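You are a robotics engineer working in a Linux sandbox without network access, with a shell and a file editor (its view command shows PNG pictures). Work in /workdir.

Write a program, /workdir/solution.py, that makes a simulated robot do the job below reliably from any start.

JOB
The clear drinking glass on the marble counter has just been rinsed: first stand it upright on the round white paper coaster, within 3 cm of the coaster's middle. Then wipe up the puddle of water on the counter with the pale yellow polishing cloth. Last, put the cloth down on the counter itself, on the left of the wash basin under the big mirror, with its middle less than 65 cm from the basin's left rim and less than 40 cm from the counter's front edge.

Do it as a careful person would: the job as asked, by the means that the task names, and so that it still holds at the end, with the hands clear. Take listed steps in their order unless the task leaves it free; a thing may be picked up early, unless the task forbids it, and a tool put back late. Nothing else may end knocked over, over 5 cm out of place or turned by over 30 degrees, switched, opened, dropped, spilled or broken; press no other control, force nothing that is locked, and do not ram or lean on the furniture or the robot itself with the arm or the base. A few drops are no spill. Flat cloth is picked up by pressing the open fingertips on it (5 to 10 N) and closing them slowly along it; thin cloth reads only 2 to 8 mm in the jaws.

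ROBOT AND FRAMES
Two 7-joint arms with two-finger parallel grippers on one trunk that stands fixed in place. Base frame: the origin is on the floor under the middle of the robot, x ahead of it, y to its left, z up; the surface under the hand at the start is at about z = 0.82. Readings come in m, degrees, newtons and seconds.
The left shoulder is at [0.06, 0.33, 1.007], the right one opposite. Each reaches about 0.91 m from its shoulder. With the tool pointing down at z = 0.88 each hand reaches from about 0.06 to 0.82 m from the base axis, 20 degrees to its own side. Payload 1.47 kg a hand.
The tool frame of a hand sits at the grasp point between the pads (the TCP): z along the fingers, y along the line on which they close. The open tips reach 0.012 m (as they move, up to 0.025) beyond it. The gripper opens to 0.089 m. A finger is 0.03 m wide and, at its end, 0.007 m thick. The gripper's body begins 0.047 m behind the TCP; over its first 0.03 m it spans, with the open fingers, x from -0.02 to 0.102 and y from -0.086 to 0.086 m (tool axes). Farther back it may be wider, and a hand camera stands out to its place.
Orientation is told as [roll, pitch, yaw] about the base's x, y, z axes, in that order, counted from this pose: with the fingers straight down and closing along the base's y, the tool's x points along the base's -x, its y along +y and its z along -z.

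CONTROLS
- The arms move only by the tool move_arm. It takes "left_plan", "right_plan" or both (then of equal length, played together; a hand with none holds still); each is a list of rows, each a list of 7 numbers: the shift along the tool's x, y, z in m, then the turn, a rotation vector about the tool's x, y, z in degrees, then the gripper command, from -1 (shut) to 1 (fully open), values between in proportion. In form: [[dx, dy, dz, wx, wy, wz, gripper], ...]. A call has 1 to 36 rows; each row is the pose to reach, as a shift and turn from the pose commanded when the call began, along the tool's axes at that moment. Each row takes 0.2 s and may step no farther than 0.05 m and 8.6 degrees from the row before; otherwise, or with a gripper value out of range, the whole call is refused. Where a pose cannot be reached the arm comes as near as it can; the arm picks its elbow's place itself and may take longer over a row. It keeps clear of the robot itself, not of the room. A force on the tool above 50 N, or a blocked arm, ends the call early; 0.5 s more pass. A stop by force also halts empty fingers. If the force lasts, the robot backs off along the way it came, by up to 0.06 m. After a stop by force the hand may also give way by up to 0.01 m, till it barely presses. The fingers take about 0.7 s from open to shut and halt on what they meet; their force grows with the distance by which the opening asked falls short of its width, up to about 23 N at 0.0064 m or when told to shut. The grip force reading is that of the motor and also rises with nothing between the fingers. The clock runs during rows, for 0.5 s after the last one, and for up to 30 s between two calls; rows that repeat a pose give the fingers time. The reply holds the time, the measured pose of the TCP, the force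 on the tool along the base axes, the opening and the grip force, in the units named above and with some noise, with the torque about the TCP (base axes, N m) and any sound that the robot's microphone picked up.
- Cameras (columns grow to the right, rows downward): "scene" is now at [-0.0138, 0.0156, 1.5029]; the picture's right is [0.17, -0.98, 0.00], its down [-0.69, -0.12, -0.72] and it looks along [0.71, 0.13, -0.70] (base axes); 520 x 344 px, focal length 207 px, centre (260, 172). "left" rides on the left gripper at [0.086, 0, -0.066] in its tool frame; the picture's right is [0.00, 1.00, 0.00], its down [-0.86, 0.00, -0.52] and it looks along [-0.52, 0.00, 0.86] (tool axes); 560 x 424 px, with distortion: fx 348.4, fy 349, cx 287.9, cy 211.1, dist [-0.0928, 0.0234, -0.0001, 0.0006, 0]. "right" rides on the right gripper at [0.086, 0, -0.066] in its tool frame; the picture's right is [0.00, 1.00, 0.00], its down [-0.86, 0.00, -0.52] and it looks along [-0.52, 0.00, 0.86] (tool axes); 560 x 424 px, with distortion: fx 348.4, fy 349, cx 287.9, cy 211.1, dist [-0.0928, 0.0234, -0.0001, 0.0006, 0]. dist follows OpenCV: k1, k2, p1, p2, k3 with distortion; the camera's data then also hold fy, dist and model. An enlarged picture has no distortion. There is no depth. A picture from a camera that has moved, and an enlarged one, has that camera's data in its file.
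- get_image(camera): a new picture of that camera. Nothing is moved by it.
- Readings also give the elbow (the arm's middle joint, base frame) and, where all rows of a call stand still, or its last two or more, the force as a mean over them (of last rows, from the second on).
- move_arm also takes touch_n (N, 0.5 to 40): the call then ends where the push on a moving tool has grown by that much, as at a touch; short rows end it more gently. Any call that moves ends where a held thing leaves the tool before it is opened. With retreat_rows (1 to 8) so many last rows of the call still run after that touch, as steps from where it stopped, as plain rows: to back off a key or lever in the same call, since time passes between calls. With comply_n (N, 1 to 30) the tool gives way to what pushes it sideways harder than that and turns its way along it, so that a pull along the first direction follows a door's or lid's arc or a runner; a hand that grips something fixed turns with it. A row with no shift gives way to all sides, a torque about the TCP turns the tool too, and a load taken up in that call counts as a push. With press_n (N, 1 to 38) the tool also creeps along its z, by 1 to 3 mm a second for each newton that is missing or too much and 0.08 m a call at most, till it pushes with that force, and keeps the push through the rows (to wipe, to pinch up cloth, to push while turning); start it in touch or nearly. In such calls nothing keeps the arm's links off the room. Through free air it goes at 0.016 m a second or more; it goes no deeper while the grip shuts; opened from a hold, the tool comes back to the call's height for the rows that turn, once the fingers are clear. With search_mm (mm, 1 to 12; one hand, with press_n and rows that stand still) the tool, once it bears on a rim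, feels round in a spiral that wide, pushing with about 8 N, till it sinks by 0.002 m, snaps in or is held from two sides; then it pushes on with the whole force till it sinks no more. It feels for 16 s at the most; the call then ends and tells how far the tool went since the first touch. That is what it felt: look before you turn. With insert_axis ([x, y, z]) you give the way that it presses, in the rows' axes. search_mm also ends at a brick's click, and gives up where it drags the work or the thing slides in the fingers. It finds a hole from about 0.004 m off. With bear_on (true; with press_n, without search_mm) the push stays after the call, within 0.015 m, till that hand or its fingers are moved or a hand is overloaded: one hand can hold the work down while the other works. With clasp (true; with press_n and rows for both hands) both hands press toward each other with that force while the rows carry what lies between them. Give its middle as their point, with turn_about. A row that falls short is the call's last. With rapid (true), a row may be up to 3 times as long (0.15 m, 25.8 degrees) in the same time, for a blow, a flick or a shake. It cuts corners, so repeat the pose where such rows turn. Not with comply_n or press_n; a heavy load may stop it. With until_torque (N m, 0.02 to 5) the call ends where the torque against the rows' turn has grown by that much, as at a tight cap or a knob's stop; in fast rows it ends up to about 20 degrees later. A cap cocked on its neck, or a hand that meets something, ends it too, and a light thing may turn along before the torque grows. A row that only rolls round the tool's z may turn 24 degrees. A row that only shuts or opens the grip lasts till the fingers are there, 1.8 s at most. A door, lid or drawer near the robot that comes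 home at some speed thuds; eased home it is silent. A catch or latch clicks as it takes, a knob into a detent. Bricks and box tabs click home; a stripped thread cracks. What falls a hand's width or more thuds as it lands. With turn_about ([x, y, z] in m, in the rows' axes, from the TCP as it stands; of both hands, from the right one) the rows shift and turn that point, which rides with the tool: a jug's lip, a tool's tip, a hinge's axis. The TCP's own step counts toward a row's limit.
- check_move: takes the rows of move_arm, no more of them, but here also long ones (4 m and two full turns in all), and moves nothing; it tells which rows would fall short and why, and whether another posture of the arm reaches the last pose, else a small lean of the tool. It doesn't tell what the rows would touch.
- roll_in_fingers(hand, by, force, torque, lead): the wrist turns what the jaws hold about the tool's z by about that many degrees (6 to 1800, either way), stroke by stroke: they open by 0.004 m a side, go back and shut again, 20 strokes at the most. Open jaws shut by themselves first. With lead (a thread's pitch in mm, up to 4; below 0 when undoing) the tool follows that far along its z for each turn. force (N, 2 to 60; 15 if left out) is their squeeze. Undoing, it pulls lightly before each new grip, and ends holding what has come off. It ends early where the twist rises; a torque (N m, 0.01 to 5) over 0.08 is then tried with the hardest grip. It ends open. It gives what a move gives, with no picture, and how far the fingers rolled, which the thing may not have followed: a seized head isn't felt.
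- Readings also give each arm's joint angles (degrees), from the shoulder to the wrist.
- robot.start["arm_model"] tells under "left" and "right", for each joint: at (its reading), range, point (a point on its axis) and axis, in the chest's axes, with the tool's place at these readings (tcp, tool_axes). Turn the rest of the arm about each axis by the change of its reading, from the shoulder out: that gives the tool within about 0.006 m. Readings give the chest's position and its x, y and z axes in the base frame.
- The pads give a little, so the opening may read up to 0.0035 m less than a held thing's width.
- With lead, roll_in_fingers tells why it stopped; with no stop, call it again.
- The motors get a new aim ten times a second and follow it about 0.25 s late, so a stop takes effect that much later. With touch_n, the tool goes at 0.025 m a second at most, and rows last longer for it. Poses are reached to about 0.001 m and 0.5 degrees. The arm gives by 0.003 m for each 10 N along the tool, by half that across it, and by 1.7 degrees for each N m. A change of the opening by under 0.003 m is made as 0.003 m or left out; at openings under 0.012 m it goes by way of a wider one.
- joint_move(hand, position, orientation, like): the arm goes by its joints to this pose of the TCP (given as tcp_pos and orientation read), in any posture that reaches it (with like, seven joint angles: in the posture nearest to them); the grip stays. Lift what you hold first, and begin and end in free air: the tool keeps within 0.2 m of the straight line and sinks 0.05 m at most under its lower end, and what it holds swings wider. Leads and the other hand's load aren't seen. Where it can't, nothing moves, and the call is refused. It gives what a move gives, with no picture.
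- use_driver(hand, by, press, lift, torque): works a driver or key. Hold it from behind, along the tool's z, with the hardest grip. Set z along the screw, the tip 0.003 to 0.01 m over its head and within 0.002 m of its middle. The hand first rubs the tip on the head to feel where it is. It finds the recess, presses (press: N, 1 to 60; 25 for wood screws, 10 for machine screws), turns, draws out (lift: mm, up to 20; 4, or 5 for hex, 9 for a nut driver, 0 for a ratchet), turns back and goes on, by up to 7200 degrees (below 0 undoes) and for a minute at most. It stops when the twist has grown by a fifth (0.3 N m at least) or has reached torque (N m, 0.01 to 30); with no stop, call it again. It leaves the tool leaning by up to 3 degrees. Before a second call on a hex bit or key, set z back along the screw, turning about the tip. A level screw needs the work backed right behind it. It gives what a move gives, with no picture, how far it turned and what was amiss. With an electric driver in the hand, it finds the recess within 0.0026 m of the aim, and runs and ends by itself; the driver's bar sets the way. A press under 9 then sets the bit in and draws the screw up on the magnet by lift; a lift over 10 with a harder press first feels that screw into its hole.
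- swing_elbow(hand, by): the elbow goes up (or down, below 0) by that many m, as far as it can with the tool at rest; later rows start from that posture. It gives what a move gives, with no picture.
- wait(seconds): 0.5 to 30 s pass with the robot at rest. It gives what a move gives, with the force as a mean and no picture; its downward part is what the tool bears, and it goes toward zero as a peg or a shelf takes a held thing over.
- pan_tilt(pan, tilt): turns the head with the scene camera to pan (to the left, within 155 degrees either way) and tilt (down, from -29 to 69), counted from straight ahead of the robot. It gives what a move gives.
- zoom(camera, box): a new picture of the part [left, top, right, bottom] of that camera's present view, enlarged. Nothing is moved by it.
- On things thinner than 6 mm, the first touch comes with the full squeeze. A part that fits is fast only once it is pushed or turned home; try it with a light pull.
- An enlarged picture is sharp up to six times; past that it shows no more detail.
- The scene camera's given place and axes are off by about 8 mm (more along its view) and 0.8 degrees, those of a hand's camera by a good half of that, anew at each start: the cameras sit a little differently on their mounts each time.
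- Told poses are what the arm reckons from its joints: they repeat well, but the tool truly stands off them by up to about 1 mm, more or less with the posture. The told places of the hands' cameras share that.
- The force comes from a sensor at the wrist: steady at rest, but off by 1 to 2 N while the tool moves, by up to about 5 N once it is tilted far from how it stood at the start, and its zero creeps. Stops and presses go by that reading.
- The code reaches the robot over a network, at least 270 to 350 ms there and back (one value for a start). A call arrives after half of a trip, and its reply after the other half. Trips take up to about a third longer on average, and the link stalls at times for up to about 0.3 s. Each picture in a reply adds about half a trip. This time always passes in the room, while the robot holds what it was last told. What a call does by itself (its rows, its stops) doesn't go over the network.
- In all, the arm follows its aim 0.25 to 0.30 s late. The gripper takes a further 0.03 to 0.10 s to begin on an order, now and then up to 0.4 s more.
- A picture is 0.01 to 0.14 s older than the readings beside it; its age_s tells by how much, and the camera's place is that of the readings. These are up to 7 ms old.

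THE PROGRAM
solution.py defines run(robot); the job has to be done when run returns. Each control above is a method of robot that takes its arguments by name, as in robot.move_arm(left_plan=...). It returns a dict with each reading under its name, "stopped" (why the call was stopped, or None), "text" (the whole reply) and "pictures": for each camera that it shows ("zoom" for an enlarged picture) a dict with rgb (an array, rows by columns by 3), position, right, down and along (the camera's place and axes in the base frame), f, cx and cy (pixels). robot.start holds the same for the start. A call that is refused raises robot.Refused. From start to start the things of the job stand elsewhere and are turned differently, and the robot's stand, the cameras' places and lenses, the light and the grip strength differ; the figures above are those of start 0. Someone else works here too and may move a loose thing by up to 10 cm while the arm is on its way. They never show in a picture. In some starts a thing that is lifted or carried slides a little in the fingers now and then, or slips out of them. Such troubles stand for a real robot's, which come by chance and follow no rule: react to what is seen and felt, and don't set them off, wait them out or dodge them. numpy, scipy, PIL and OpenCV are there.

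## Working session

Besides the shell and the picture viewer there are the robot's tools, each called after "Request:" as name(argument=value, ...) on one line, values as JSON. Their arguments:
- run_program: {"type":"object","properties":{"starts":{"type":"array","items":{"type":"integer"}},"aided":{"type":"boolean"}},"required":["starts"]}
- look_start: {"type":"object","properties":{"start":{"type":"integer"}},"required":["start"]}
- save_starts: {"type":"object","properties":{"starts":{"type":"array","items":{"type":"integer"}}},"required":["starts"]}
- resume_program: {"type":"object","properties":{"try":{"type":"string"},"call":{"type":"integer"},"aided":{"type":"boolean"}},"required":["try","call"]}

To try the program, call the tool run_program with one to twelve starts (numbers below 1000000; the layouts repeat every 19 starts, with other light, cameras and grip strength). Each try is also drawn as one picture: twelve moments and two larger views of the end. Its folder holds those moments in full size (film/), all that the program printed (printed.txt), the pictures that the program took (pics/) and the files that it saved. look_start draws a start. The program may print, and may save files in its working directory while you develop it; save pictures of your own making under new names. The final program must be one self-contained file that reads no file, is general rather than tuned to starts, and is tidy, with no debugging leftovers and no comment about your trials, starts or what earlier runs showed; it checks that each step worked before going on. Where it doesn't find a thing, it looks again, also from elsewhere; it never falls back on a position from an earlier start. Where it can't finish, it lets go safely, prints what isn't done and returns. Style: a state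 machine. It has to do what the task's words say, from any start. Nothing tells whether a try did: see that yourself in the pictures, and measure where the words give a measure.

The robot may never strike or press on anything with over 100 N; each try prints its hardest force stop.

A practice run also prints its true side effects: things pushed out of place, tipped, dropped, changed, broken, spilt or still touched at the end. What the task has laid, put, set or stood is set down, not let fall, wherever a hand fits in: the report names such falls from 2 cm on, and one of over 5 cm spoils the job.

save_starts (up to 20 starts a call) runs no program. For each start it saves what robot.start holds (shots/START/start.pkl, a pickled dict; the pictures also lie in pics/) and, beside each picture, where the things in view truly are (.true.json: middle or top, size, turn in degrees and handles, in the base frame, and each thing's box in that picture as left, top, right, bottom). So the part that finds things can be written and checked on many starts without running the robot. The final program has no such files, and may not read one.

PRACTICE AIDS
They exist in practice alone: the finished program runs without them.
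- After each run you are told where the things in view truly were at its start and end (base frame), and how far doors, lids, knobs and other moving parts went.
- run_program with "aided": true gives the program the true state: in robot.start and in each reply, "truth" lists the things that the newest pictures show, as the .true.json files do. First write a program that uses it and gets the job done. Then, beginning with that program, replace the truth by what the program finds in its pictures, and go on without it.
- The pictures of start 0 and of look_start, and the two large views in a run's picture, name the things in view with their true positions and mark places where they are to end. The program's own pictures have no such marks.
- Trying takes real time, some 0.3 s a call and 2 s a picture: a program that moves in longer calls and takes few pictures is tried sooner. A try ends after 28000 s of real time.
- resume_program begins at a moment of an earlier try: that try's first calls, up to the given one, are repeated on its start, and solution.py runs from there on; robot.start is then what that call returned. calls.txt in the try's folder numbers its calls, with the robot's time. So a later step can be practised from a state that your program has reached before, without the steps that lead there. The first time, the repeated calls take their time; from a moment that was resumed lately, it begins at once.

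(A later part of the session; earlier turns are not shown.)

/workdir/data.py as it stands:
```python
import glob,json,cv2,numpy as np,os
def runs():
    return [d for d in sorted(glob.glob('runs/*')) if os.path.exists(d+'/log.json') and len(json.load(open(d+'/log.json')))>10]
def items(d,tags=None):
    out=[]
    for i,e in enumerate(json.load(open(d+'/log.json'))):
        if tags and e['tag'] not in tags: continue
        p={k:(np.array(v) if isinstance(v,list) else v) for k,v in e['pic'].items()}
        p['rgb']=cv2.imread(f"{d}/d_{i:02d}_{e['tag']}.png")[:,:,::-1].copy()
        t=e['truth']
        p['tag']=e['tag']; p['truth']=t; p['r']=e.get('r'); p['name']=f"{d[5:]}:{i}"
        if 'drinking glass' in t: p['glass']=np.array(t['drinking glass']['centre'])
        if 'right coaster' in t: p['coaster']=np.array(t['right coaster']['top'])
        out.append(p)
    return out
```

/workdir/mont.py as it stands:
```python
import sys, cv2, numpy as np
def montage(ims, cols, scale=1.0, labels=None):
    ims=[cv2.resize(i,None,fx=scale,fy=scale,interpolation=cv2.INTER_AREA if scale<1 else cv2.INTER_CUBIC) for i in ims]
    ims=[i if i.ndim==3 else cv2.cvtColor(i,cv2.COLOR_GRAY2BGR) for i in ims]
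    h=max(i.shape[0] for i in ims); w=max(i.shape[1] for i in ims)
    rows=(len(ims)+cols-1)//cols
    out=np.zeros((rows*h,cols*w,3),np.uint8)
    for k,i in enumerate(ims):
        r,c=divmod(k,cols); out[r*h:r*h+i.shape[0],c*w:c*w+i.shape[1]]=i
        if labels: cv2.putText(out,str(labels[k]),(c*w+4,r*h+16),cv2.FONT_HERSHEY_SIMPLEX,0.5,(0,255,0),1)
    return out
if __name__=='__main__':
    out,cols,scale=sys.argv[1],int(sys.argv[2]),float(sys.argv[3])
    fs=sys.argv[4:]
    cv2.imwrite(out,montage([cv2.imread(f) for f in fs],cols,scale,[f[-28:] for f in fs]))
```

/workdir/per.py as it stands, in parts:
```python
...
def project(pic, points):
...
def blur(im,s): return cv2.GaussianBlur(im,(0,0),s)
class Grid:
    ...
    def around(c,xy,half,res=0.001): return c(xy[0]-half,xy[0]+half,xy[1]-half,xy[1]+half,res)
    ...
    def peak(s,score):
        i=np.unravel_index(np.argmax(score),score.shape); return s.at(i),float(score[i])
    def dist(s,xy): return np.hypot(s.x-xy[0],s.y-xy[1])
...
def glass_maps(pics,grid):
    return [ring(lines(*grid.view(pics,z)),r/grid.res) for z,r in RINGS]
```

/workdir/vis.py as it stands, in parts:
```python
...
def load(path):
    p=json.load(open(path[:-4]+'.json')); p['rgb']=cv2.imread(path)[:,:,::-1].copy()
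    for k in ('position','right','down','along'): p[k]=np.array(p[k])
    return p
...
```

View /workdir/tmp/o3.png

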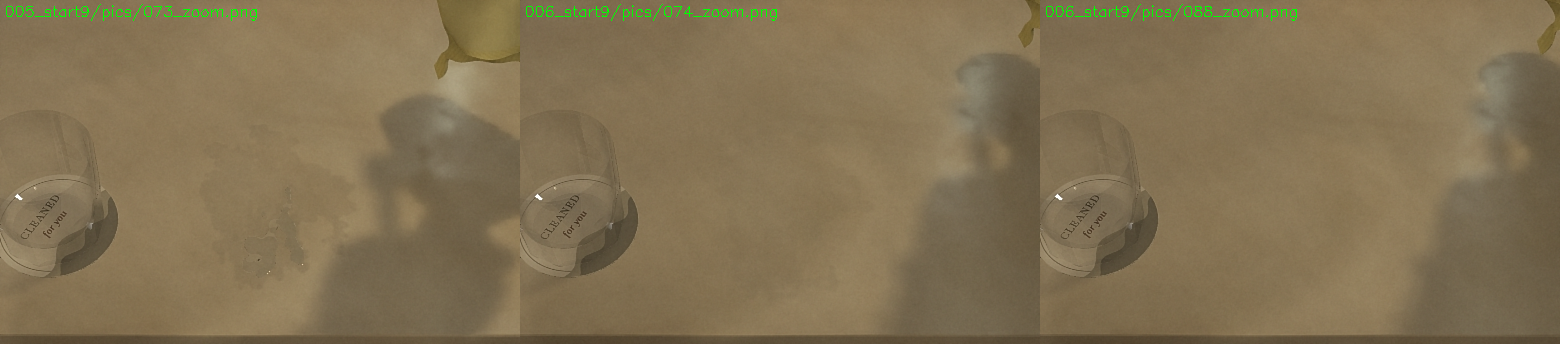

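```bash
cd /workdir && cat > t3.py <<'E'
from data import *
from per import *
for d in runs():
    o=[]
    for p in items(d,['hover','lifted','near','over']):
        r=p['r']
        if r is None: continue
        h='left' if np.linalg.norm(np.array(r['left_tcp_pos'])-p['position'])<0.2 else 'right'
        o.append(f"{p['tag'][:3]} {r[h+'_ft_force'][2]:5.1f} {r[h+'_opening']*1000:4.1f}")
    print(d[9:].ljust(8),' | '.join(o))
E
python3 t3.py; cat vis.py | head -20; cat runs/006_start9/calls.txt | cut -c1-150 | tail -45
```

```text
start0   hov   0.0 49.0 | lif  -3.2  9.4 | nea  -3.1  9.4 | ove  -3.1  9.4
start1   hov   0.6 48.9 | lif  -2.6  8.1 | nea  -2.5  8.1 | ove  -2.5  8.1
start3   hov  -0.2 49.2 | lif  -3.3  8.5 | nea  -3.4  8.5 | ove  -3.3  8.5
start4   hov  -0.1 48.8 | lif  -3.2  7.9 | nea  -3.6  7.9 | ove  -3.4  7.9
start5   hov   0.6 48.8 | lif  -3.0  8.7 | nea  -2.9  8.7 | ove  -2.9  8.7
start10  hov   0.0 49.1 | lif  -3.0  9.7 | nea  -2.8  9.7 | ove  -3.1  9.7
start11  hov   0.0 49.2 | lif  -2.8  7.9 | nea  -2.8  7.9 | ove  -2.8  7.6
start12  hov   0.0 48.6 | lif  -3.3  7.7 | nea  -3.1  7.7 | ove  -3.3  7.7
start13  hov   0.4 49.1 | hov  -0.1 49.1 | lif  -3.0  7.5 | nea  -3.0  7.5 | ove  -3.0  7.5
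start14  hov  -0.1 48.9 | lif  -3.8  7.6 | nea  -3.4  7.6 | ove  -3.0  7.6
start15  hov   0.4 48.8 | hov   0.2 48.8 | lif  -3.0  9.2 | nea  -2.8  9.2 | ove  -2.9  9.2
start16  hov   0.0 48.8 | lif  -2.9  7.9 | nea  -3.2  7.9 | ove  -3.1  7.9
start2   hov  -0.3 49.1 | lif  -3.3  8.8 | nea  -3.2  8.8 | ove  -3.1  8.8
start6   hov   0.3 49.2 | lif  -3.1 10.3 | nea  -3.3 10.3 | ove  -3.2 10.3
start7   hov   0.4 49.2 | lif  -3.1  9.2 | nea  -3.0  9.2 | ove  -3.1  9.2
start8   hov   0.3 49.3 | lif  -2.9  7.7 | nea  -2.7  7.7 | ove  -3.0  7.7
start9   hov  -0.2 48.5 | lif  -3.4  8.0 | nea  -3.3  8.0 | ove  -3.3  8.0
import numpy as np, cv2, json
def load(path):
    p=json.load(open(path[:-4]+'.json')); p['rgb']=cv2.imread(path)[:,:,::-1].copy()
    for k in ('position','right','down','along'): p[k]=np.array(p[k])
    return p
def project(pic,P):
    d=np.asarray(P,float)-pic['position']
    z=np.maximum(d@pic['along'],1e-3); x=d@pic['right']/z; y=d@pic['down']/z
    if pic.get('dist') is not None:
        k1,k2,p1,p2,k3=pic['dist']; r2=np.minimum(x*x+y*y,2.0); s=1+r2*(k1+r2*(k2+r2*k3))
        x,y=x*s+2*p1*x*y+p2*(r2+2*x*x),y*s+p1*(r2+2*y*y)+2*p2*x*y
    return np.stack([pic['cx']+pic['f']*x,pic['cy']+pic.get('fy',pic['f'])*y],-1)
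def ortho(pic,x0,x1,y0,y1,z,res):
    X,Y=np.meshgrid(np.arange(x1,x0,-res),np.arange(y1,y0,-res),indexing='ij')
    uv=project(pic,np.stack([X,Y,np.full_like(X,z)],-1)).astype(np.float32)
    return cv2.remap(pic['rgb'],uv[...,0],uv[...,1],cv2.INTER_CUBIC)
def grid(im,x1,y1,res,step=0.05):
    im=im.copy()
    for x in np.arange(np.floor(x1/step)*step,x1-im.shape[0]*res,-step):
        r=int(round((x1-x)/res)); im[r,::4]=(0,255,0); cv2.putText(im,f'{x:.2f}',(2,r-2),0,0.35,(0,255,0))
23 46.7 s move_arm
24 47.0 s get_image
25 47.6 s get_image
26 49.2 s wait
27 51.9 s move_arm
28 55.0 s move_arm
29 55.4 s get_image
30 57.3 s move_arm
31 57.6 s get_image
32 60.5 s move_arm
33 60.9 s get_image
34 62.9 s move_arm
35 68.6 s move_arm
36 69.1 s get_image
37 72.6 s move_arm
38 73.0 s get_image
39 77.0 s move_arm
40 77.3 s get_image
41 78.0 s get_image
42 81.5 s move_arm
43 81.9 s get_image
44 82.5 s get_image
45 84.2 s wait
46 87.2 s move_arm
47 90.4 s move_arm
48 92.5 s move_arm
49 98.5 s move_arm
50 98.8 s get_image
51 104.2 s move_arm
52 104.6 s get_image
53 107.3 s move_arm
54 109.8 s move_arm
55 110.2 s get_image
56 110.8 s zoom
57 113.6 s move_arm
58 116.2 s move_arm
59 118.2 s move_arm
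60 124.2 s move_arm
61 124.6 s get_image
62 129.8 s move_arm
63 130.2 s get_image
64 132.9 s move_arm
65 135.4 s move_arm
66 135.9 s get_image
67 136.5 s zoom
```

```bash
cd /workdir && python3 mont.py tmp/o3.png 4 0.75 runs/004_start9/pics/0{37,39,42,46,48,51,54}_right.png runs/004_start9/pics/055_scene.png runs/005_start9/pics/0{62,64,67,71}_right.png runs/005_start9/pics/0{57,65,68,72}_scene.png
```

```text
(no output)
```

View /workdir/tmp/o3.png

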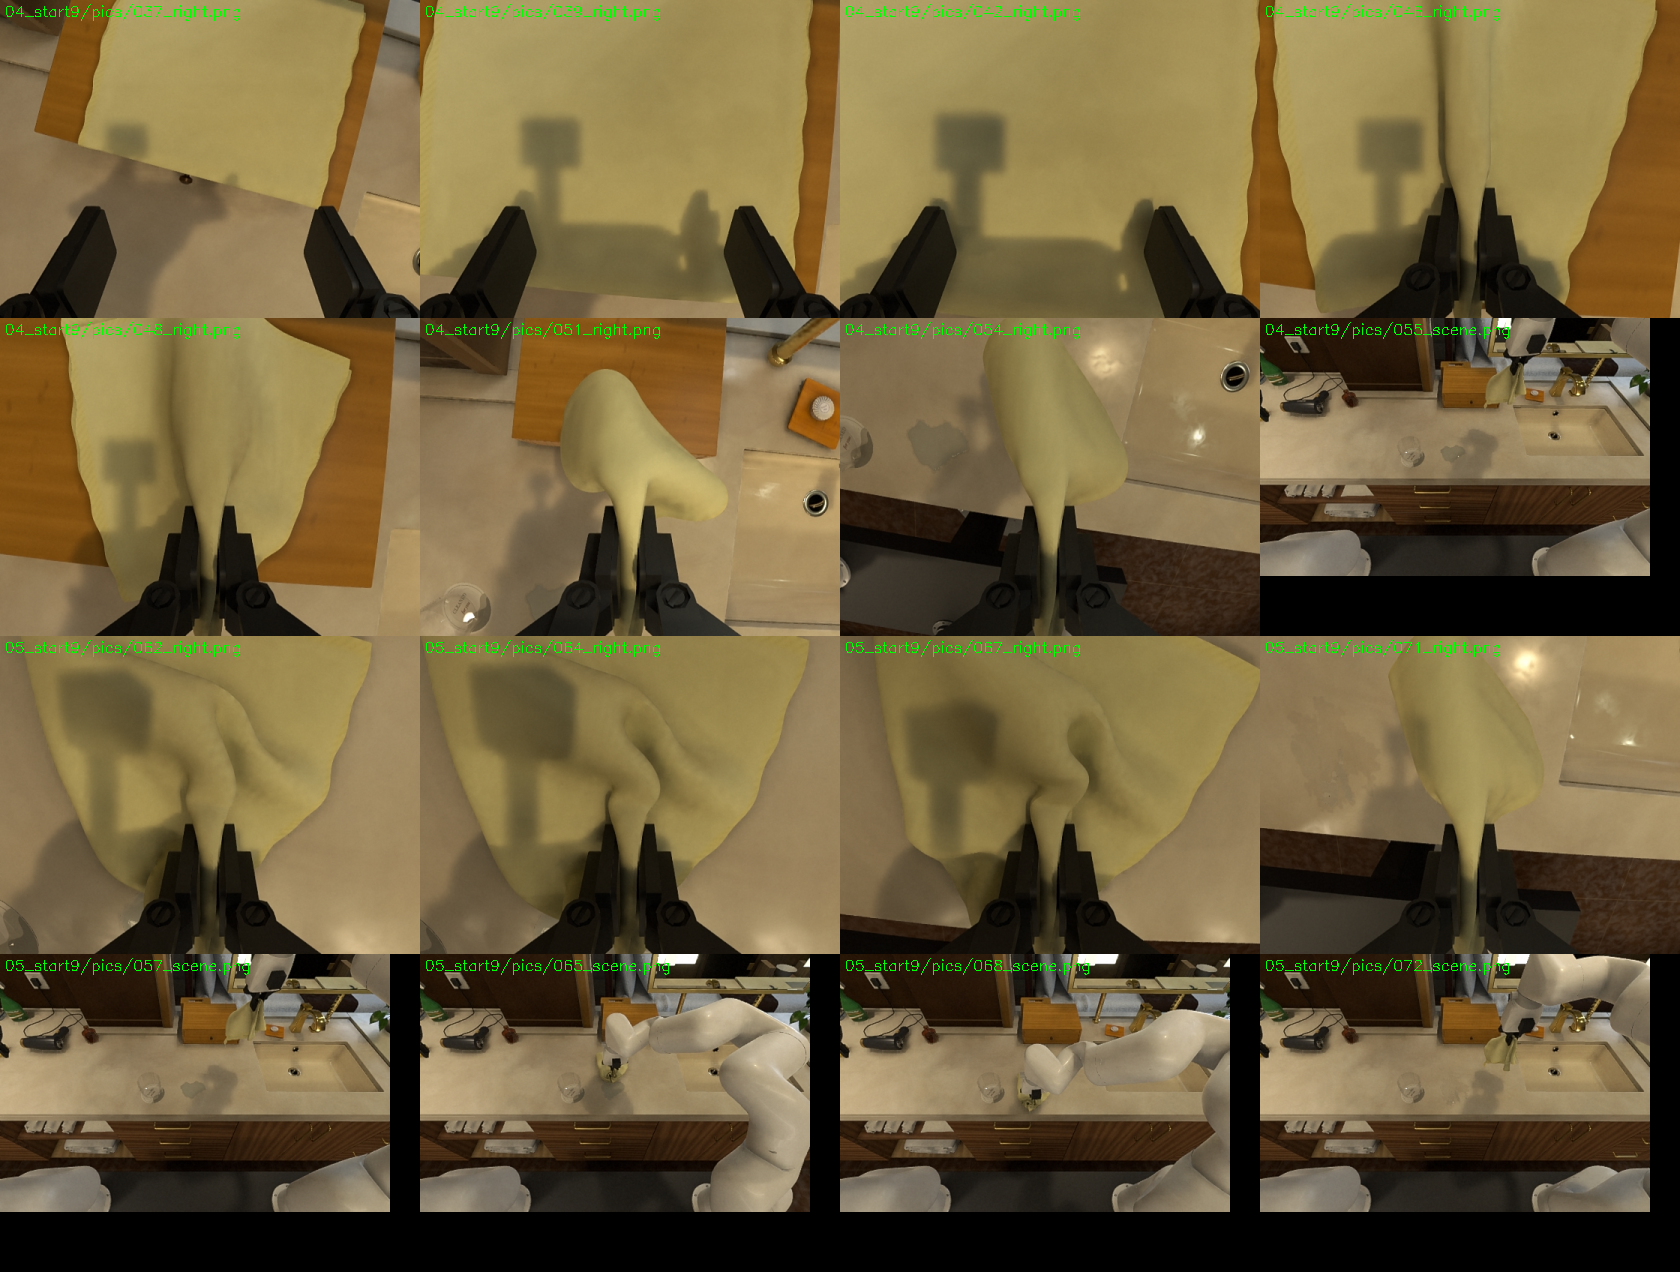

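```bash
cd /workdir && cat > t4.py <<'E'
from vis import load
from per import *
from data import *
def chroma(rgb):
    L=np.log(blur(rgb.astype(np.float32),1.2)+4); return np.dstack([L.mean(2),L[...,1]-L[...,0],L[...,2]-L[...,1]])
def mask(C):
    return (C[...,2]<-0.10)&(C[...,1]>0.12*C[...,2]*1.0-0.0)&(C[...,0]>-1.2)
P=[load(f'runs/004_start9/pics/0{n}_right.png') for n in (37,39,48,54)]+[load(f'runs/005_start9/pics/0{n}_right.png') for n in (62,71)]
ref=np.median(chroma(P[0]['rgb'])[280:,170:380].reshape(-1,3),0)
S=[load('runs/005_start9/pics/073_zoom.png'),load('runs/005_start9/pics/072_scene.png')]
ref2=np.median(chroma(S[0]['rgb'])[20:120,120:330].reshape(-1,3),0)
print(ref,ref2)
rows=[]
for p,r in [(p,ref) for p in P]+[(p,ref2) for p in S]:
    C=chroma(p['rgb'])-r
    g=lambda v:cv2.cvtColor(np.clip(v,0,255).astype(np.uint8),cv2.COLOR_GRAY2BGR)
    im=p['rgb'][:,:,::-1].copy(); m=mask(C); im[m]=im[m]//2+np.array([127,0,0],np.uint8)
    rows.append(np.vstack([cv2.resize(i,(280,212),interpolation=cv2.INTER_AREA) for i in (im,g(128+C[...,1]*1000),g(200+C[...,2]*300))]))
cv2.imwrite('tmp/o3.png',np.hstack(rows))
for d in runs():
    p=items(d,['cloth'])[0]; C=chroma(p['rgb']); c=p['truth']['polishing cloth']['centre']
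    u,v=project(p,[c[0]-0.05,c[1],0.924]).astype(int); v=max(v,20)
    k=np.median(C[v-15:v+15,u-30:u+30].reshape(-1,3),0); m=np.median(C[300:,170:380].reshape(-1,3),0)
    n=d.split('start')[1]
    s=chroma(load(f'shots/{n}/pics/000_right.png')['rgb']) if 0 else None
    print(d[9:],np.round(m,3),np.round(k-m,3))
E
python3 t4.py; ls shots/3 shots/3/pics
```

```text
[ 4.8232584  -0.15633106 -0.33328557] [ 4.7862897  -0.14833498 -0.3042984 ]
start0 [ 4.948 -0.106 -0.261] [ 0.138  0.033 -0.185]
start1 [ 4.702 -0.117 -0.292] [ 0.181  0.039 -0.181]
start3 [ 4.832 -0.148 -0.275] [ 0.139  0.031 -0.172]
start4 [ 4.951 -0.116 -0.292] [ 0.102  0.021 -0.17 ]
start5 [ 4.671 -0.14  -0.319] [ 0.138  0.034 -0.182]
start10 [ 4.661 -0.159 -0.326] [ 0.098  0.031 -0.196]
start11 [ 4.75  -0.132 -0.276] [ 0.151  0.033 -0.184]
start12 [ 4.746 -0.146 -0.312] [ 0.111  0.033 -0.184]
start13 [ 4.815 -0.12  -0.301] [ 0.122  0.033 -0.184]
start14 [ 4.653 -0.105 -0.255] [ 0.121  0.036 -0.185]
start15 [ 4.788 -0.119 -0.315] [ 0.095  0.038 -0.184]
start16 [ 4.771 -0.128 -0.253] [ 0.08   0.029 -0.18 ]
start2 [ 4.618 -0.103 -0.253] [ 0.125  0.034 -0.19 ]
start6 [ 4.858 -0.13  -0.325] [ 0.118  0.024 -0.179]
start7 [ 4.883 -0.129 -0.307] [ 0.077  0.023 -0.177]
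start8 [ 4.859 -0.13  -0.295] [ 0.147  0.03  -0.187]
start9 [ 4.853 -0.153 -0.333] [ 0.073  0.027 -0.183]
shots/3:
pics
start.pkl

shots/3/pics:
000_left.json
000_left.png
000_left.true.json
000_right.json
000_right.png
000_right.true.json
000_scene.json
000_scene.png
000_scene.true.json
```

View /workdir/tmp/o3.png

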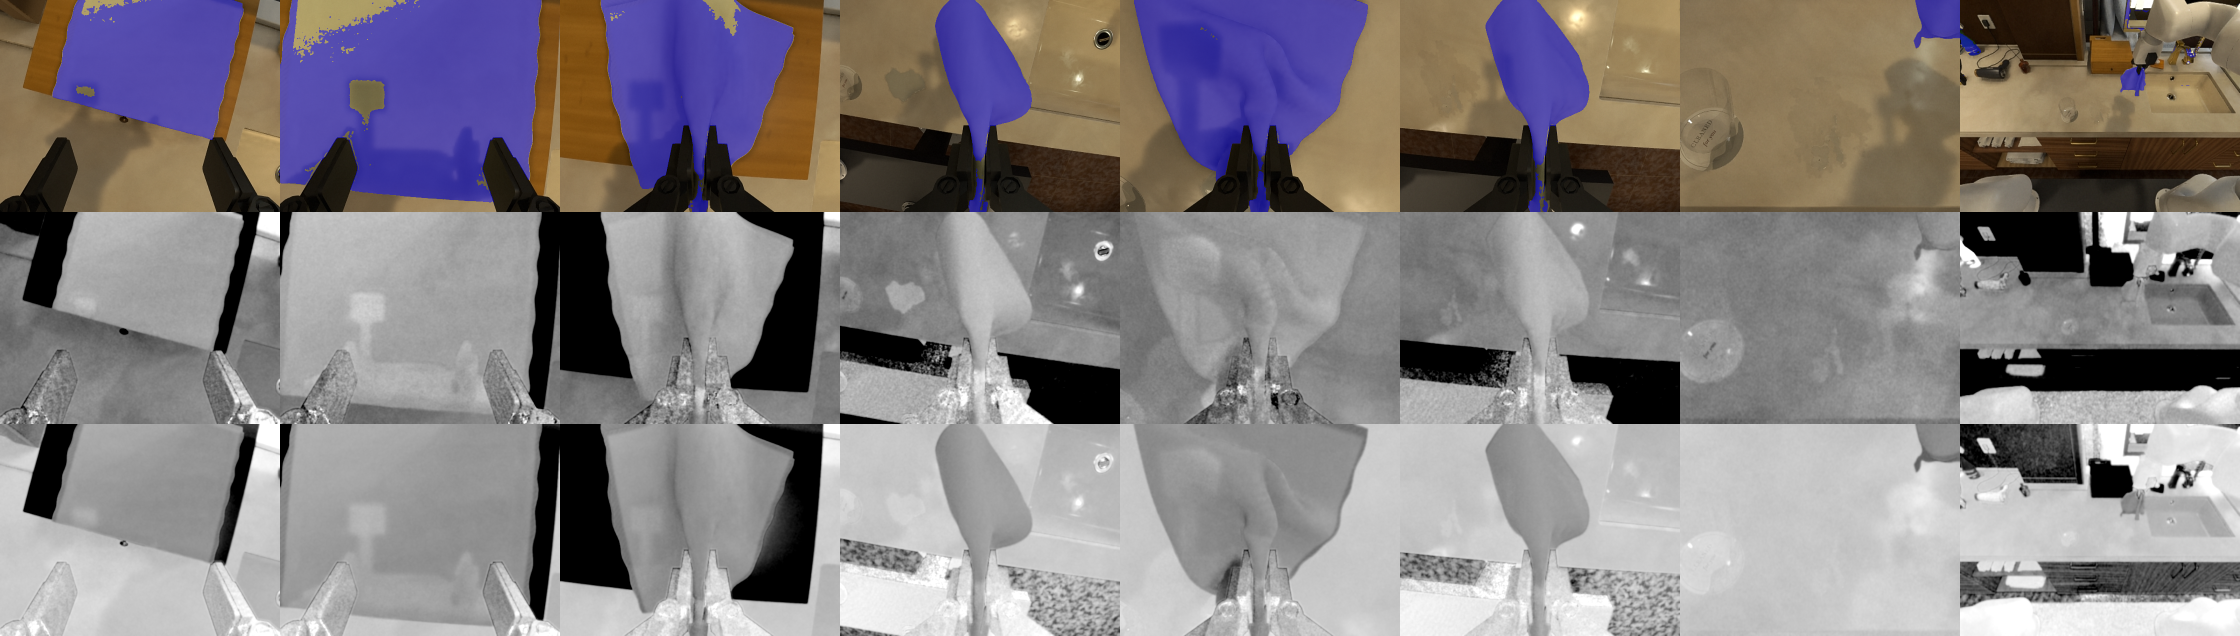

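```bash
cd /workdir && grep -h " right " runs/006_start9/printed.txt | cut -c1-260 | head -8; python3 - <<'E'
import pickle
s=pickle.load(open('shots/9/start.pkl','rb'))
print([j['range'] for j in s['arm_model']['right']['joints']] if 'joints' in s['arm_model']['right'] else s['arm_model']['right'])
import glob,json,numpy as np
for n in range(19):
    t=json.load(open(f'shots/{n}/pics/000_scene.true.json')); t={e['name']:e for e in (t if isinstance(t,list) else t['things'])}
    w=np.array(t['wash counter']['top'][:2]); pd=w+[-0.085,-0.03]
    c=np.array(t['right coaster']['top'][:2]) if 'right coaster' in t else None
    g=np.array(t['drinking glass']['centre'][:2]) if 'drinking glass' in t else None
    print(n,w,'coaster-puddle',None if c is None else (np.round(c-pd,3),round(np.linalg.norm(c-pd),3)),'glass-puddle',None if g is None else np.round(g-pd,3))
E
cat > tg3.py <<'E'
from per import *
from data import *
res={}
for d in runs():
    for p in items(d,['placed','coaster']):
        g=Grid.around(p['coaster'],0.15); M=glass_maps([p],g); near=g.dist(p['coaster'])<0.06
        for k,W in enumerate([(1,0,0,0,0),(3,.5,.5,0,0),(2,0,1,0,0),(1,.7,.7,.5,0)]):
            s=np.exp(sum(w*np.log(np.maximum(m,0)+0.02) for w,m in zip(W,M))/sum(W))-0.02
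            xy,t=g.peak(np.where(near,s,-1)); f=g.peak(np.where(near&(g.dist(xy)>0.02),s,-1))[1]
            res.setdefault((p['tag'],k),[]).append((t,f,np.linalg.norm(xy-(p['glass'] if p['tag']=='placed' else p['coaster'])[:2])))
for k,v in sorted(res.items()):
    v=np.array(v); print(k,'peak',np.round(np.percentile(v[:,0],[0,50,100]),3),'second',np.round(np.percentile(v[:,1],[0,50,100]),3),'err',np.round(np.percentile(v[:,2],[0,50,100]),3))
E
python3 tg3.py
```

```text
87.2 right [ 0.6208 -0.0211  1.0504] [ 5.   9.8 -0.4] F [0.0, -0.2, -0.7] None T [0.02, -0.02, 0.02] op 0.008 19.7 q [27.4, 26.7, 4.3, 70.0, -6.8, 74.8, 27.5] None []
90.4 right [0.5499 0.0168 0.8751] [ 4.9 10.1  0. ] F [0.0, -0.2, -0.5] None T [0.0, -0.03, 0.02] op 0.008 19.1 q [32.3, 24.4, 5.1, 102.8, -10.6, 44.7, 38.9] None []
92.5 right [0.5508 0.0156 0.8605] [ 4.9 10.2 -0. ] F [0.9, -0.4, 1.1] None T [0.0, -0.03, 0.01] op 0.008 20.2 q [32.3, 25.6, 4.9, 103.5, -11.0, 42.8, 39.2] stopped in row 6 (right hand): the force on the tool changed by as much as was asked; the commanded pose
98.5 right [ 0.4998 -0.0301  0.8583] [ 4.9 10.  -0. ] F [-1.3, -0.2, 1.4] None T [0.01, 0.0, 0.01] op 0.008 19.9 q [31.8, 14.4, 4.0, 120.6, -10.1, 36.9, 38.4] None []
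104.2 right [ 0.4026 -0.0956  0.855 ] [ 5.  10.5  0.4] F [-0.1, 3.1, 5.7] None T [0.07, 0.01, 0.0] op 0.008 20.1 q [33.2, -5.3, 2.7, 146.3, -9.4, 30.1, 38.5] None []
107.3 right [ 0.4498 -0.1532  1.055 ] [ 4.8 10.1  0. ] F [0.1, -0.2, -1.0] None T [0.0, -0.01, 0.01] op 0.008 19.8 q [29.3, -17.6, -2.7, 123.0, -5.0, 65.3, 23.5] None []
109.8 right [ 0.5503 -0.2503  1.0796] [ 4.9 10.1  0. ] F [-0.1, 0.0, -1.0] [0.13, -0.26, -0.8] T [0.0, -0.03, 0.0] op 0.008 20.3 q [23.1, -5.0, -12.9, 106.6, -2.2, 68.2, 6.0] None []
113.6 right [ 0.62   -0.0194  1.0498] [4.9 9.9 0.3] F [-0.1, -0.2, -1.4] None T [0.0, -0.03, 0.01] op 0.008 19.5 q [34.8, 26.4, -6.3, 70.8, -1.1, 73.8, 24.7] None []
{'at': [-34.24, -13.06, -9.38, 100.51, -2.17, 92.41, 136.49], 'range': [[-175.0, 175.0], [-116.0, 118.0], [-175.0, 175.0], [-3.0, 181.0], [-175.0, 175.0], [-95.0, 178.0], [-175.0, 175.0]], 'point': [[0.06, -0.33, 0.0], [0.06, -0.33, 0.0], [0.0053, -0.2927, 0.2854], [0.0421, -0.3282, 0.2971], [0.2862, -0.5635, 0.3887], [0.2862, -0.5635, 0.3887], [0.3412, -0.6158, 0.2917]], 'axis': [[0.0, 0.0, 1.0], [0.5627, 0.8267, 0.0], [-0.1869, 0.1272, 0.9741], [0.6865, 0.7262, 0.0369], [0.725, -0.6875, 0.0415], [0.6881, 0.7256, -0.0009], [-0.001, -0.0003, -1.0]], 'slides': [False, False, False, False, False, False, False], 'tcp': [0.3411, -0.6159, 0.1419], 'tool_axes': [[-1.0, -0.0006, 0.001], [-0.0006, 1.0, -0.0003], [-0.001, -0.0003, -1.0]]}
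0 [0.51 0.03] coaster-puddle (array([0.164, 0.187]), np.float64(0.249)) glass-puddle [ 0.224 -0.193]
1 [0.46 0.03] coaster-puddle (array([0.268, 0.266]), np.float64(0.378)) glass-puddle [ 0.034 -0.205]
2 [0.56 0.08] coaster-puddle (array([0.171, 0.349]), np.float64(0.389)) glass-puddle [ 0.157 -0.203]
3 [0.51 0.08] coaster-puddle (array([-0.021,  0.255]), np.float64(0.256)) glass-puddle [ 0.119 -0.268]
4 [ 0.46 -0.02] coaster-puddle (array([0.084, 0.263]), np.float64(0.276)) glass-puddle [ 0.141 -0.081]
5 [ 0.56 -0.02] coaster-puddle (array([0.003, 0.155]), np.float64(0.155)) glass-puddle [-0.009 -0.284]
6 [0.51 0.03] coaster-puddle (array([0.257, 0.164]), np.float64(0.305)) glass-puddle [ 0.211 -0.163]
7 [0.56 0.03] coaster-puddle (array([0.166, 0.157]), np.float64(0.228)) glass-puddle [ 0.096 -0.223]
8 [0.46 0.03] coaster-puddle (array([0.195, 0.147]), np.float64(0.244)) glass-puddle [ 0.216 -0.1  ]
9 [0.56 0.03] coaster-puddle (array([-0.021,  0.167]), np.float64(0.168)) glass-puddle [ 0.181 -0.221]
10 [ 0.56 -0.02] coaster-puddle (array([0.193, 0.132]), np.float64(0.234)) glass-puddle [ 0.221 -0.021]
11 [ 0.56 -0.02] coaster-puddle (array([0.034, 0.351]), np.float64(0.353)) glass-puddle [0.161 0.068]
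12 [0.46 0.08] coaster-puddle (array([0.247, 0.129]), np.float64(0.279)) glass-puddle [ 0.103 -0.095]
13 [0.46 0.08] coaster-puddle (array([0.232, 0.291]), np.float64(0.372)) glass-puddle [ 0.089 -0.191]
14 [0.56 0.03] coaster-puddle (array([-0.005,  0.176]), np.float64(0.176)) glass-puddle [ 0.007 -0.221]
15 [0.56 0.03] coaster-puddle (array([0.229, 0.296]), np.float64(0.374)) glass-puddle [ 0.207 -0.114]
16 [ 0.51 -0.02] coaster-puddle (array([0.285, 0.351]), np.float64(0.452)) glass-puddle [ 0.059 -0.146]
17 [0.51 0.08] coaster-puddle (array([0.205, 0.273]), np.float64(0.341)) glass-puddle [ 0.122 -0.198]
18 [ 0.51 -0.02] coaster-puddle (array([0.092, 0.331]), np.float64(0.344)) glass-puddle [-0.027 -0.25 ]
('coaster', 0) peak [0.27 0.3  0.34] second [0.204 0.253 0.284] err [0.005 0.012 0.028]
('coaster', 1) peak [0.216 0.268 0.304] second [0.195 0.241 0.294] err [0.008 0.014 0.026]
('coaster', 2) peak [0.218 0.268 0.319] second [0.176 0.228 0.283] err [0.009 0.014 0.028]
('coaster', 3) peak [0.213 0.289 0.331] second [0.164 0.241 0.29 ] err [0.004 0.012 0.017]
('placed', 0) peak [0.224 0.411 0.563] second [0.156 0.223 0.273] err [0.    0.006 0.019]
('placed', 1) peak [0.196 0.294 0.507] second [0.141 0.198 0.256] err [0.001 0.006 0.018]
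('placed', 2) peak [0.178 0.278 0.455] second [0.13  0.206 0.289] err [0.002 0.007 0.02 ]
('placed', 3) peak [0.182 0.291 0.452] second [0.132 0.199 0.289] err [0.001 0.007 0.016]
```

```bash
mkdir -p /workdir/src && cd /workdir && cat > src/a_vision.py <<'E'
"""Stand the glass on the coaster, wipe up the puddle, and lay the cloth beside the basin.

Lengths are in metres in the base frame, angles in degrees. Pictures are resampled to
level planes (a Plan), where round things are round and have their true size. A "tone" is
a pixel's logarithmic (brightness, green - red, blue - green), so that the difference of
two tones depends neither on the light nor on a camera's colour cast.
"""
from collections import Counter, namedtuple

import cv2
import numpy as np
from scipy import ndimage
from scipy.spatial.transform import Rotation

COUNTER_Z = 0.82
COASTER_RADIUS = 0.05
GLASS_RIM_Z = 0.908
# The circles of the standing glass: height, radius and weight in the match.
GLASS_RINGS = ((GLASS_RIM_Z, 0.043, 1.0), (0.826, 0.039, 0.7), (0.830, 0.027, 0.7),
               (0.850, 0.041, 0.5))
WATER_TONE = np.array([-0.125, 0.045])      # brightness and green - red against dry marble

Worktop = namedtuple("Worktop", "edge rim basin_front marble")


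# ---------------------------------------------------------------- pictures

def project(picture, points):
    """Pixel coordinates of base-frame points."""
    offset = np.asarray(points, np.float32) - np.float32(picture["position"])
    depth = np.maximum(offset @ np.float32(picture["along"]), 1e-3)
    x = offset @ np.float32(picture["right"]) / depth
    y = offset @ np.float32(picture["down"]) / depth
    if picture.get("dist") is not None:
        k1, k2, p1, p2, k3 = map(float, picture["dist"])
        r2 = np.minimum(x * x + y * y, 2.0)
        radial = 1 + r2 * (k1 + r2 * (k2 + r2 * k3))
        x, y = (x * radial + 2 * p1 * x * y + p2 * (r2 + 2 * x * x),
                y * radial + p1 * (r2 + 2 * y * y) + 2 * p2 * x * y)
    return np.stack([picture["cx"] + picture["f"] * x,
                     picture["cy"] + picture.get("fy", picture["f"]) * y], -1)


def blur(image, sigma):
    return cv2.GaussianBlur(np.float32(image), (0, 0), sigma)


def correlate(image, kernel):
    return cv2.filter2D(np.float32(image), -1, np.float32(kernel), borderType=cv2.BORDER_CONSTANT)


def grow(mask, cells):
    disc = cv2.getStructuringElement(cv2.MORPH_ELLIPSE, (2 * cells + 1, 2 * cells + 1))
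    return cv2.dilate(np.uint8(mask), disc) > 0


def shrink(mask, cells):
    return ~grow(~mask, cells)


def largest_blob(mask):
    labels, count = ndimage.label(mask)
    if not count:
        return mask
    return ndimage.binary_fill_holes(labels == 1 + np.argmax(np.bincount(labels.ravel())[1:]))


class Plan:
    """A level raster: rows run along x, columns along y."""

    def __init__(self, x0, x1, y0, y1, cell):
        self.cell = cell
        self.x, self.y = np.meshgrid(np.arange(x0, x1, cell), np.arange(y0, y1, cell),
                                     indexing="ij")

    @classmethod
    def around(cls, point, half, cell=0.001):
        return cls(point[0] - half, point[0] + half, point[1] - half, point[1] + half, cell)

    def distance(self, point):
        return np.hypot(self.x - point[0], self.y - point[1])

    def points(self, mask):
        return np.column_stack([self.x[mask], self.y[mask]])

    def area(self, mask):
        return mask.sum() * self.cell ** 2

    def peak(self, score):
        index = np.unravel_index(np.argmax(score), score.shape)
        return np.array([self.x[index], self.y[index]]), float(score[index])

    def view(self, pictures, z):
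        """The tones on the plane at height z, each from the first picture that shows it."""
        points = np.dstack([self.x, self.y, np.full_like(self.x, z)])
        rgb = np.zeros(points.shape, np.float32)
        seen = np.zeros(self.x.shape, bool)
        for picture in pictures:
            u, v = np.moveaxis(np.float32(project(picture, points) - 0.5), -1, 0)
            image = np.float32(picture["rgb"])
            new = ~seen & (u > 1) & (v > 1) & (u < image.shape[1] - 2) & (v < image.shape[0] - 2)
            pixels_per_cell = picture["f"] * self.cell / (picture["position"][2] - z)
            if pixels_per_cell > 1.3:
                image = blur(image, 0.4 * pixels_per_cell)
            rgb[new] = cv2.remap(image, u, v, cv2.INTER_LINEAR)[new]
            seen |= new
        red, green, blue = np.moveaxis(np.log(rgb + 4), -1, 0)
        return np.dstack([(red + green + blue) / 3, green - red, blue - green]), seen

    def in_front_of(self, picture, z, centre, radius):
        """The cells at height z through which the camera sees a disc on the counter."""
        camera = np.asarray(picture["position"])
        scale = (camera[2] - z) / (camera[2] - COUNTER_Z)
        return self.distance(camera[:2] + (centre - camera[:2]) * scale) < radius * scale


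# ---------------------------------------------------------------- the counter

def is_marble(tone):
    """Pale stone, given tones relative to the marble's."""
    return (tone[..., 0] > -0.6) & (np.abs(tone[..., 1]) < 0.12) & (tone[..., 2] > -0.2)


def steepest_rise(profile, places, width=12):
    """Where a profile steps up the most, and by how much."""
    step = np.convolve(profile, np.r_[np.ones(width), -np.ones(width)] / width, "valid")
    best = int(np.argmax(step))
    return float(places[best + width]), float(step[best])


def find_worktop(pictures):
    """The counter's front edge, the basin's left and front rims, and the marble's tone."""
    plan = Plan(0.15, 0.85, -0.70, 0.30, 0.002)
    xs, ys = plan.x[:, 0], plan.y[0]
    tone, seen = plan.view(pictures, COUNTER_Z)
    marble = np.median(tone[(plan.distance((0.5, 0.0)) < 0.2) & seen], axis=0)
    tone = tone - marble
    cabinet = (is_marble(tone)[:, np.abs(ys) < 0.2].mean(axis=1) < 0.5) & (xs < 0.5)
    if not cabinet.any():
        return None
    edge = float(xs[cabinet].max()) + 0.02      # the slab's front face shows below its edge
    blue = tone[..., 2]                         # the basin is less blue than the marble
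    across = np.median(blue[(xs > edge + 0.16) & (xs < edge + 0.36)], axis=0)
    beside = (ys > -0.52) & (ys < -0.1)
    rim, contrast = steepest_rise(across[beside], ys[beside])
    if contrast < 0.02:
        return None
    along = np.median(blue[:, (ys > rim - 0.16) & (ys < rim - 0.03)], axis=1)
    front = (xs > edge + 0.03) & (xs < edge + 0.25)
    return Worktop(edge, rim, steepest_rise(-along[front], xs[front])[0], marble)


def on_worktop(plan, worktop):
    """The cells where something can stand."""
    basin = (plan.y < worktop.rim) & (plan.x > worktop.basin_front)
    return (plan.x > worktop.edge) & (plan.x < worktop.edge + 0.48) & ~basin


# ---------------------------------------------------------------- glass and coaster

def usable_cells(tone, seen):
    """The seen cells, without the dark fingers and what lies right beside them."""
    if not seen.any():
        return seen
    return shrink(seen & (tone[..., 0] > np.percentile(tone[seen, 0], 70) - 1.0), 4)


def ring_kernel(radius, width):
    """A thin ring of sum one (radius and width in cells), and its cells' bearings."""
    reach = int(radius + 4 * width)
    x, y = np.mgrid[-reach:reach + 1, -reach:reach + 1]
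    ring = np.exp(-0.5 * ((np.hypot(x, y) - radius) / width) ** 2)
    return ring / ring.sum(), np.arctan2(y, x)


def ring_match(light, usable, radius):
    """How well fine lines, however faint, follow a circle about each cell (up to 1)."""
    if not usable.any():
        return np.zeros(light.shape)
    gx, gy = np.gradient(blur(light, 0.9) - blur(light, 1.8))
    energy = gx * gx + gy * gy
    weight = usable / (energy + 0.7 * np.median(energy[usable]) + 1e-9)
    ring, bearing = ring_kernel(radius, 1.3)
    match = (correlate((gx * gx - gy * gy) * weight, ring * np.cos(2 * bearing))
             + correlate(2 * gx * gy * weight, ring * np.sin(2 * bearing)))
    return np.maximum(match, 0)


def find_coaster(pictures, plan, allowed, least):
    """The coaster's middle: a sharp circle that is bluer inside than the marble outside."""
    tone, seen = plan.view(pictures, COUNTER_Z)
    usable = usable_cells(tone, seen)
    if not usable.any():
        return None
    radius = COASTER_RADIUS / plan.cell
    gx, gy = np.gradient(blur(tone[..., 1] + tone[..., 2], 1.5))
    slope = np.hypot(gx, gy)
    weight = usable / (slope + 2 * np.median(slope[usable]) + 1e-9)
    ring, bearing = ring_kernel(radius, 1.5)
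    bluer = -(correlate(gx * weight, ring * np.cos(bearing))
              + correlate(gy * weight, ring * np.sin(bearing)))
    score = np.sqrt(np.maximum(bluer, 0) * ring_match(tone[..., 0], usable, radius))
    middle, best = plan.peak(score * allowed)
    return middle if best > least else None


def glass_candidates(pictures, plan, allowed, coaster):
    """The three best places for the upright glass, as (middle, score), best first.

    Each circle of the glass is matched at its own height and counts by how much of it is
    in view. The coaster is blanked out, since its circles resemble those of the glass.
    """
    total = weights = 0.0
    for z, radius, weight in GLASS_RINGS:
        tone, seen = plan.view(pictures, z)
        usable = usable_cells(tone, seen)
        if coaster is not None:
            usable &= ~plan.in_front_of(pictures[0], z, coaster, COASTER_RADIUS + BLANK)
        visible = correlate(usable, ring_kernel(radius / plan.cell, 1.3)[0]).clip(0, 1)
        match = ring_match(tone[..., 0], usable, radius / plan.cell) / np.maximum(visible, VMIN)
        total = total + weight * visible * np.log(match + 0.02)
        weights = weights + weight * visible
    score = (np.exp(total / (weights + 1e-6)) - 0.02) * np.minimum(weights / WMIN, 1) ** PW * allowed
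    candidates = []
    for _ in range(3):
        candidates.append(plan.peak(score))
        score = score * (plan.distance(candidates[-1][0]) > 0.03)
    return candidates
BLANK=0.007; VMIN=0.7; WMIN=2.9; PW=0.5
E
cat > tv1.py <<'E'
import sys; sys.path.insert(0,'src')
import a_vision as V
from a_vision import *
from data import *
S=[]
for d in runs():
    T=items(d,['tile'])+items(d,['scene']); W=find_worktop(T); cx,cy,_=T[0]['truth']['wash counter']['top']
    pl=Plan(0.2,0.9,-0.55,0.6,0.001); c=find_coaster(T,pl,on_worktop(pl,W),0.45)
    print(d[9:].ljust(8),f'edge {W.edge-cx+0.205:.3f} rim {W.rim-cy+0.345:.3f} front {W.basin_front-W.edge:.3f} coaster',np.round(c-T[0]['coaster'][:2],3))
    S.append(('tile',T,pl,W,c))
    p=items(d,['coaster'])[0]; pl=Plan.around(p['position'],0.2); c=find_coaster([p],pl,True,0.45)
    for p in items(d,['glass','hover','placed','coaster']):
        if p['tag']=='hover' and p['name'] in('009_start13:10','009_start15:10'): p['tag']='gone'
        S.append((p['tag'],[p],Plan.around(p['position'],0.2),W,c))
for par in [(0.007,0.7,2.9,0.5),(0.007,0.4,2.9,0.5),(0.007,0.7,1.5,1),(0.004,0.7,2.9,0.5)]:
    V.BLANK,V.VMIN,V.WMIN,V.PW=par; print(par); res={}
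    for tag,P,pl,W,c in S:
        C=glass_candidates(P,pl,on_worktop(pl,W),c); e=np.linalg.norm(C[0][0]-P[0]['glass'][:2])
        if tag=='coaster' and e<0.03: continue
        res.setdefault(tag,[]).append((C[0][1],C[0][1]/C[1][1],e))
    for k,v in res.items():
        v=np.array(v); f=lambda a:np.round(np.percentile(a,[0,10,50,100]),3)
        print('  ',k.ljust(8),'best',f(v[:,0]),'ratio',f(v[:,1]),'err',f(v[:,2]))
E
time python3 tv1.py
```

```text
start0   edge 0.005 rim -0.017 front 0.126 coaster [ 0.01  -0.009]
start1   edge -0.001 rim 0.015 front 0.112 coaster [-0.003  0.014]
start3   edge -0.017 rim 0.003 front 0.118 coaster [-0.009  0.015]
start4   edge 0.001 rim -0.015 front 0.118 coaster [ 0.006 -0.004]
start5   edge -0.025 rim -0.009 front 0.130 coaster [-0.019 -0.007]
start10  edge -0.005 rim -0.017 front 0.124 coaster [ 0.012 -0.005]
start11  edge -0.021 rim 0.011 front 0.116 coaster [-0.017 -0.003]
start12  edge 0.005 rim -0.013 front 0.114 coaster [0.019 0.001]
start13  edge -0.007 rim -0.001 front 0.114 coaster [-0.01  -0.002]
start14  edge -0.005 rim -0.009 front 0.126 coaster [0.007 0.002]
start15  edge 0.001 rim -0.019 front 0.130 coaster [ 0.011 -0.006]
start16  edge 0.001 rim -0.015 front 0.118 coaster [ 0.015 -0.001]
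start2   edge -0.013 rim -0.007 front 0.126 coaster [0.002 0.013]
start6   edge -0.017 rim -0.001 front 0.118 coaster [-0.024 -0.001]
start7   edge -0.015 rim -0.007 front 0.120 coaster [-0.006 -0.002]
start8   edge -0.011 rim -0.007 front 0.118 coaster [-0.023 -0.012]
start9   edge -0.021 rim 0.005 front 0.122 coaster [-0.01   0.015]
(0.007, 0.7, 2.9, 0.5)
   tile     best [0.165 0.191 0.262 0.356] ratio [1.303 2.123 2.33  3.09 ] err [0.004 0.009 0.013 0.024]
   coaster  best [0.048 0.054 0.074 0.142] ratio [1.005 1.012 1.245 1.943] err [0.102 0.184 0.304 0.747]
   glass    best [0.14  0.189 0.283 0.468] ratio [1.795 2.135 2.77  5.682] err [0.001 0.003 0.006 0.01 ]
   hover    best [0.206 0.227 0.295 0.345] ratio [2.02  2.156 2.953 3.671] err [0.001 0.002 0.003 0.011]
   placed   best [0.125 0.133 0.206 0.317] ratio [1.209 1.811 3.069 4.56 ] err [0.    0.003 0.006 0.183]
   gone     best [0.176 0.18  0.197 0.218] ratio [1.693 1.728 1.867 2.04 ] err [0.004 0.004 0.006 0.008]
(0.007, 0.4, 2.9, 0.5)
   tile     best [0.175 0.194 0.262 0.356] ratio [1.404 1.863 2.24  2.997] err [0.004 0.009 0.013 0.024]
   coaster  best [0.056 0.061 0.088 0.166] ratio [1.016 1.024 1.167 2.413] err [0.184 0.202 0.305 0.752]
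   glass    best [0.14  0.189 0.283 0.468] ratio [1.771 1.958 2.435 4.944] err [0.001 0.003 0.006 0.01 ]
   hover    best [0.206 0.227 0.297 0.345] ratio [1.849 1.981 2.789 3.264] err [0.001 0.002 0.003 0.011]
   placed   best [0.125 0.142 0.206 0.317] ratio [1.015 1.578 2.544 3.593] err [0.    0.003 0.006 0.184]
   gone     best [0.193 0.197 0.216 0.239] ratio [1.685 1.691 1.716 1.747] err [0.004 0.004 0.006 0.008]
(0.007, 0.7, 1.5, 1)
   tile     best [0.175 0.195 0.262 0.356] ratio [1.366 1.761 2.138 2.729] err [0.004 0.009 0.013 0.024]
   coaster  best [0.062 0.064 0.096 0.184] ratio [1.006 1.046 1.188 2.284] err [0.184 0.202 0.302 0.746]
   glass    best [0.14  0.189 0.285 0.468] ratio [1.679 1.936 2.525 4.752] err [0.001 0.003 0.006 0.01 ]
   hover    best [0.216 0.241 0.321 0.381] ratio [1.578 1.938 2.552 3.477] err [0.001 0.002 0.003 0.006]
   placed   best [0.136 0.143 0.215 0.353] ratio [1.229 1.508 2.652 4.252] err [0.    0.003 0.005 0.183]
   gone     best [0.202 0.209 0.235 0.267] ratio [1.59  1.602 1.649 1.708] err [0.005 0.006 0.007 0.008]
(0.004, 0.7, 2.9, 0.5)
   tile     best [0.165 0.191 0.262 0.356] ratio [1.303 2.124 2.33  3.09 ] err [0.004 0.009 0.013 0.024]
   coaster  best [0.057 0.073 0.09  0.142] ratio [1.002 1.051 1.28  2.077] err [0.159 0.219 0.384 0.747]
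   glass    best [0.14  0.189 0.283 0.467] ratio [1.795 2.135 2.77  5.681] err [0.001 0.003 0.006 0.01 ]
   hover    best [0.206 0.227 0.295 0.345] ratio [2.02  2.156 2.953 3.671] err [0.001 0.002 0.003 0.011]
   placed   best [0.129 0.131 0.241 0.321] ratio [1.209 1.762 2.942 4.645] err [0.    0.003 0.006 0.183]
   gone     best [0.176 0.18  0.197 0.218] ratio [1.693 1.728 1.867 2.04 ] err [0.004 0.004 0.006 0.008]
real	2m0.695s
user	2m6.930s
sys	0m3.861s
```

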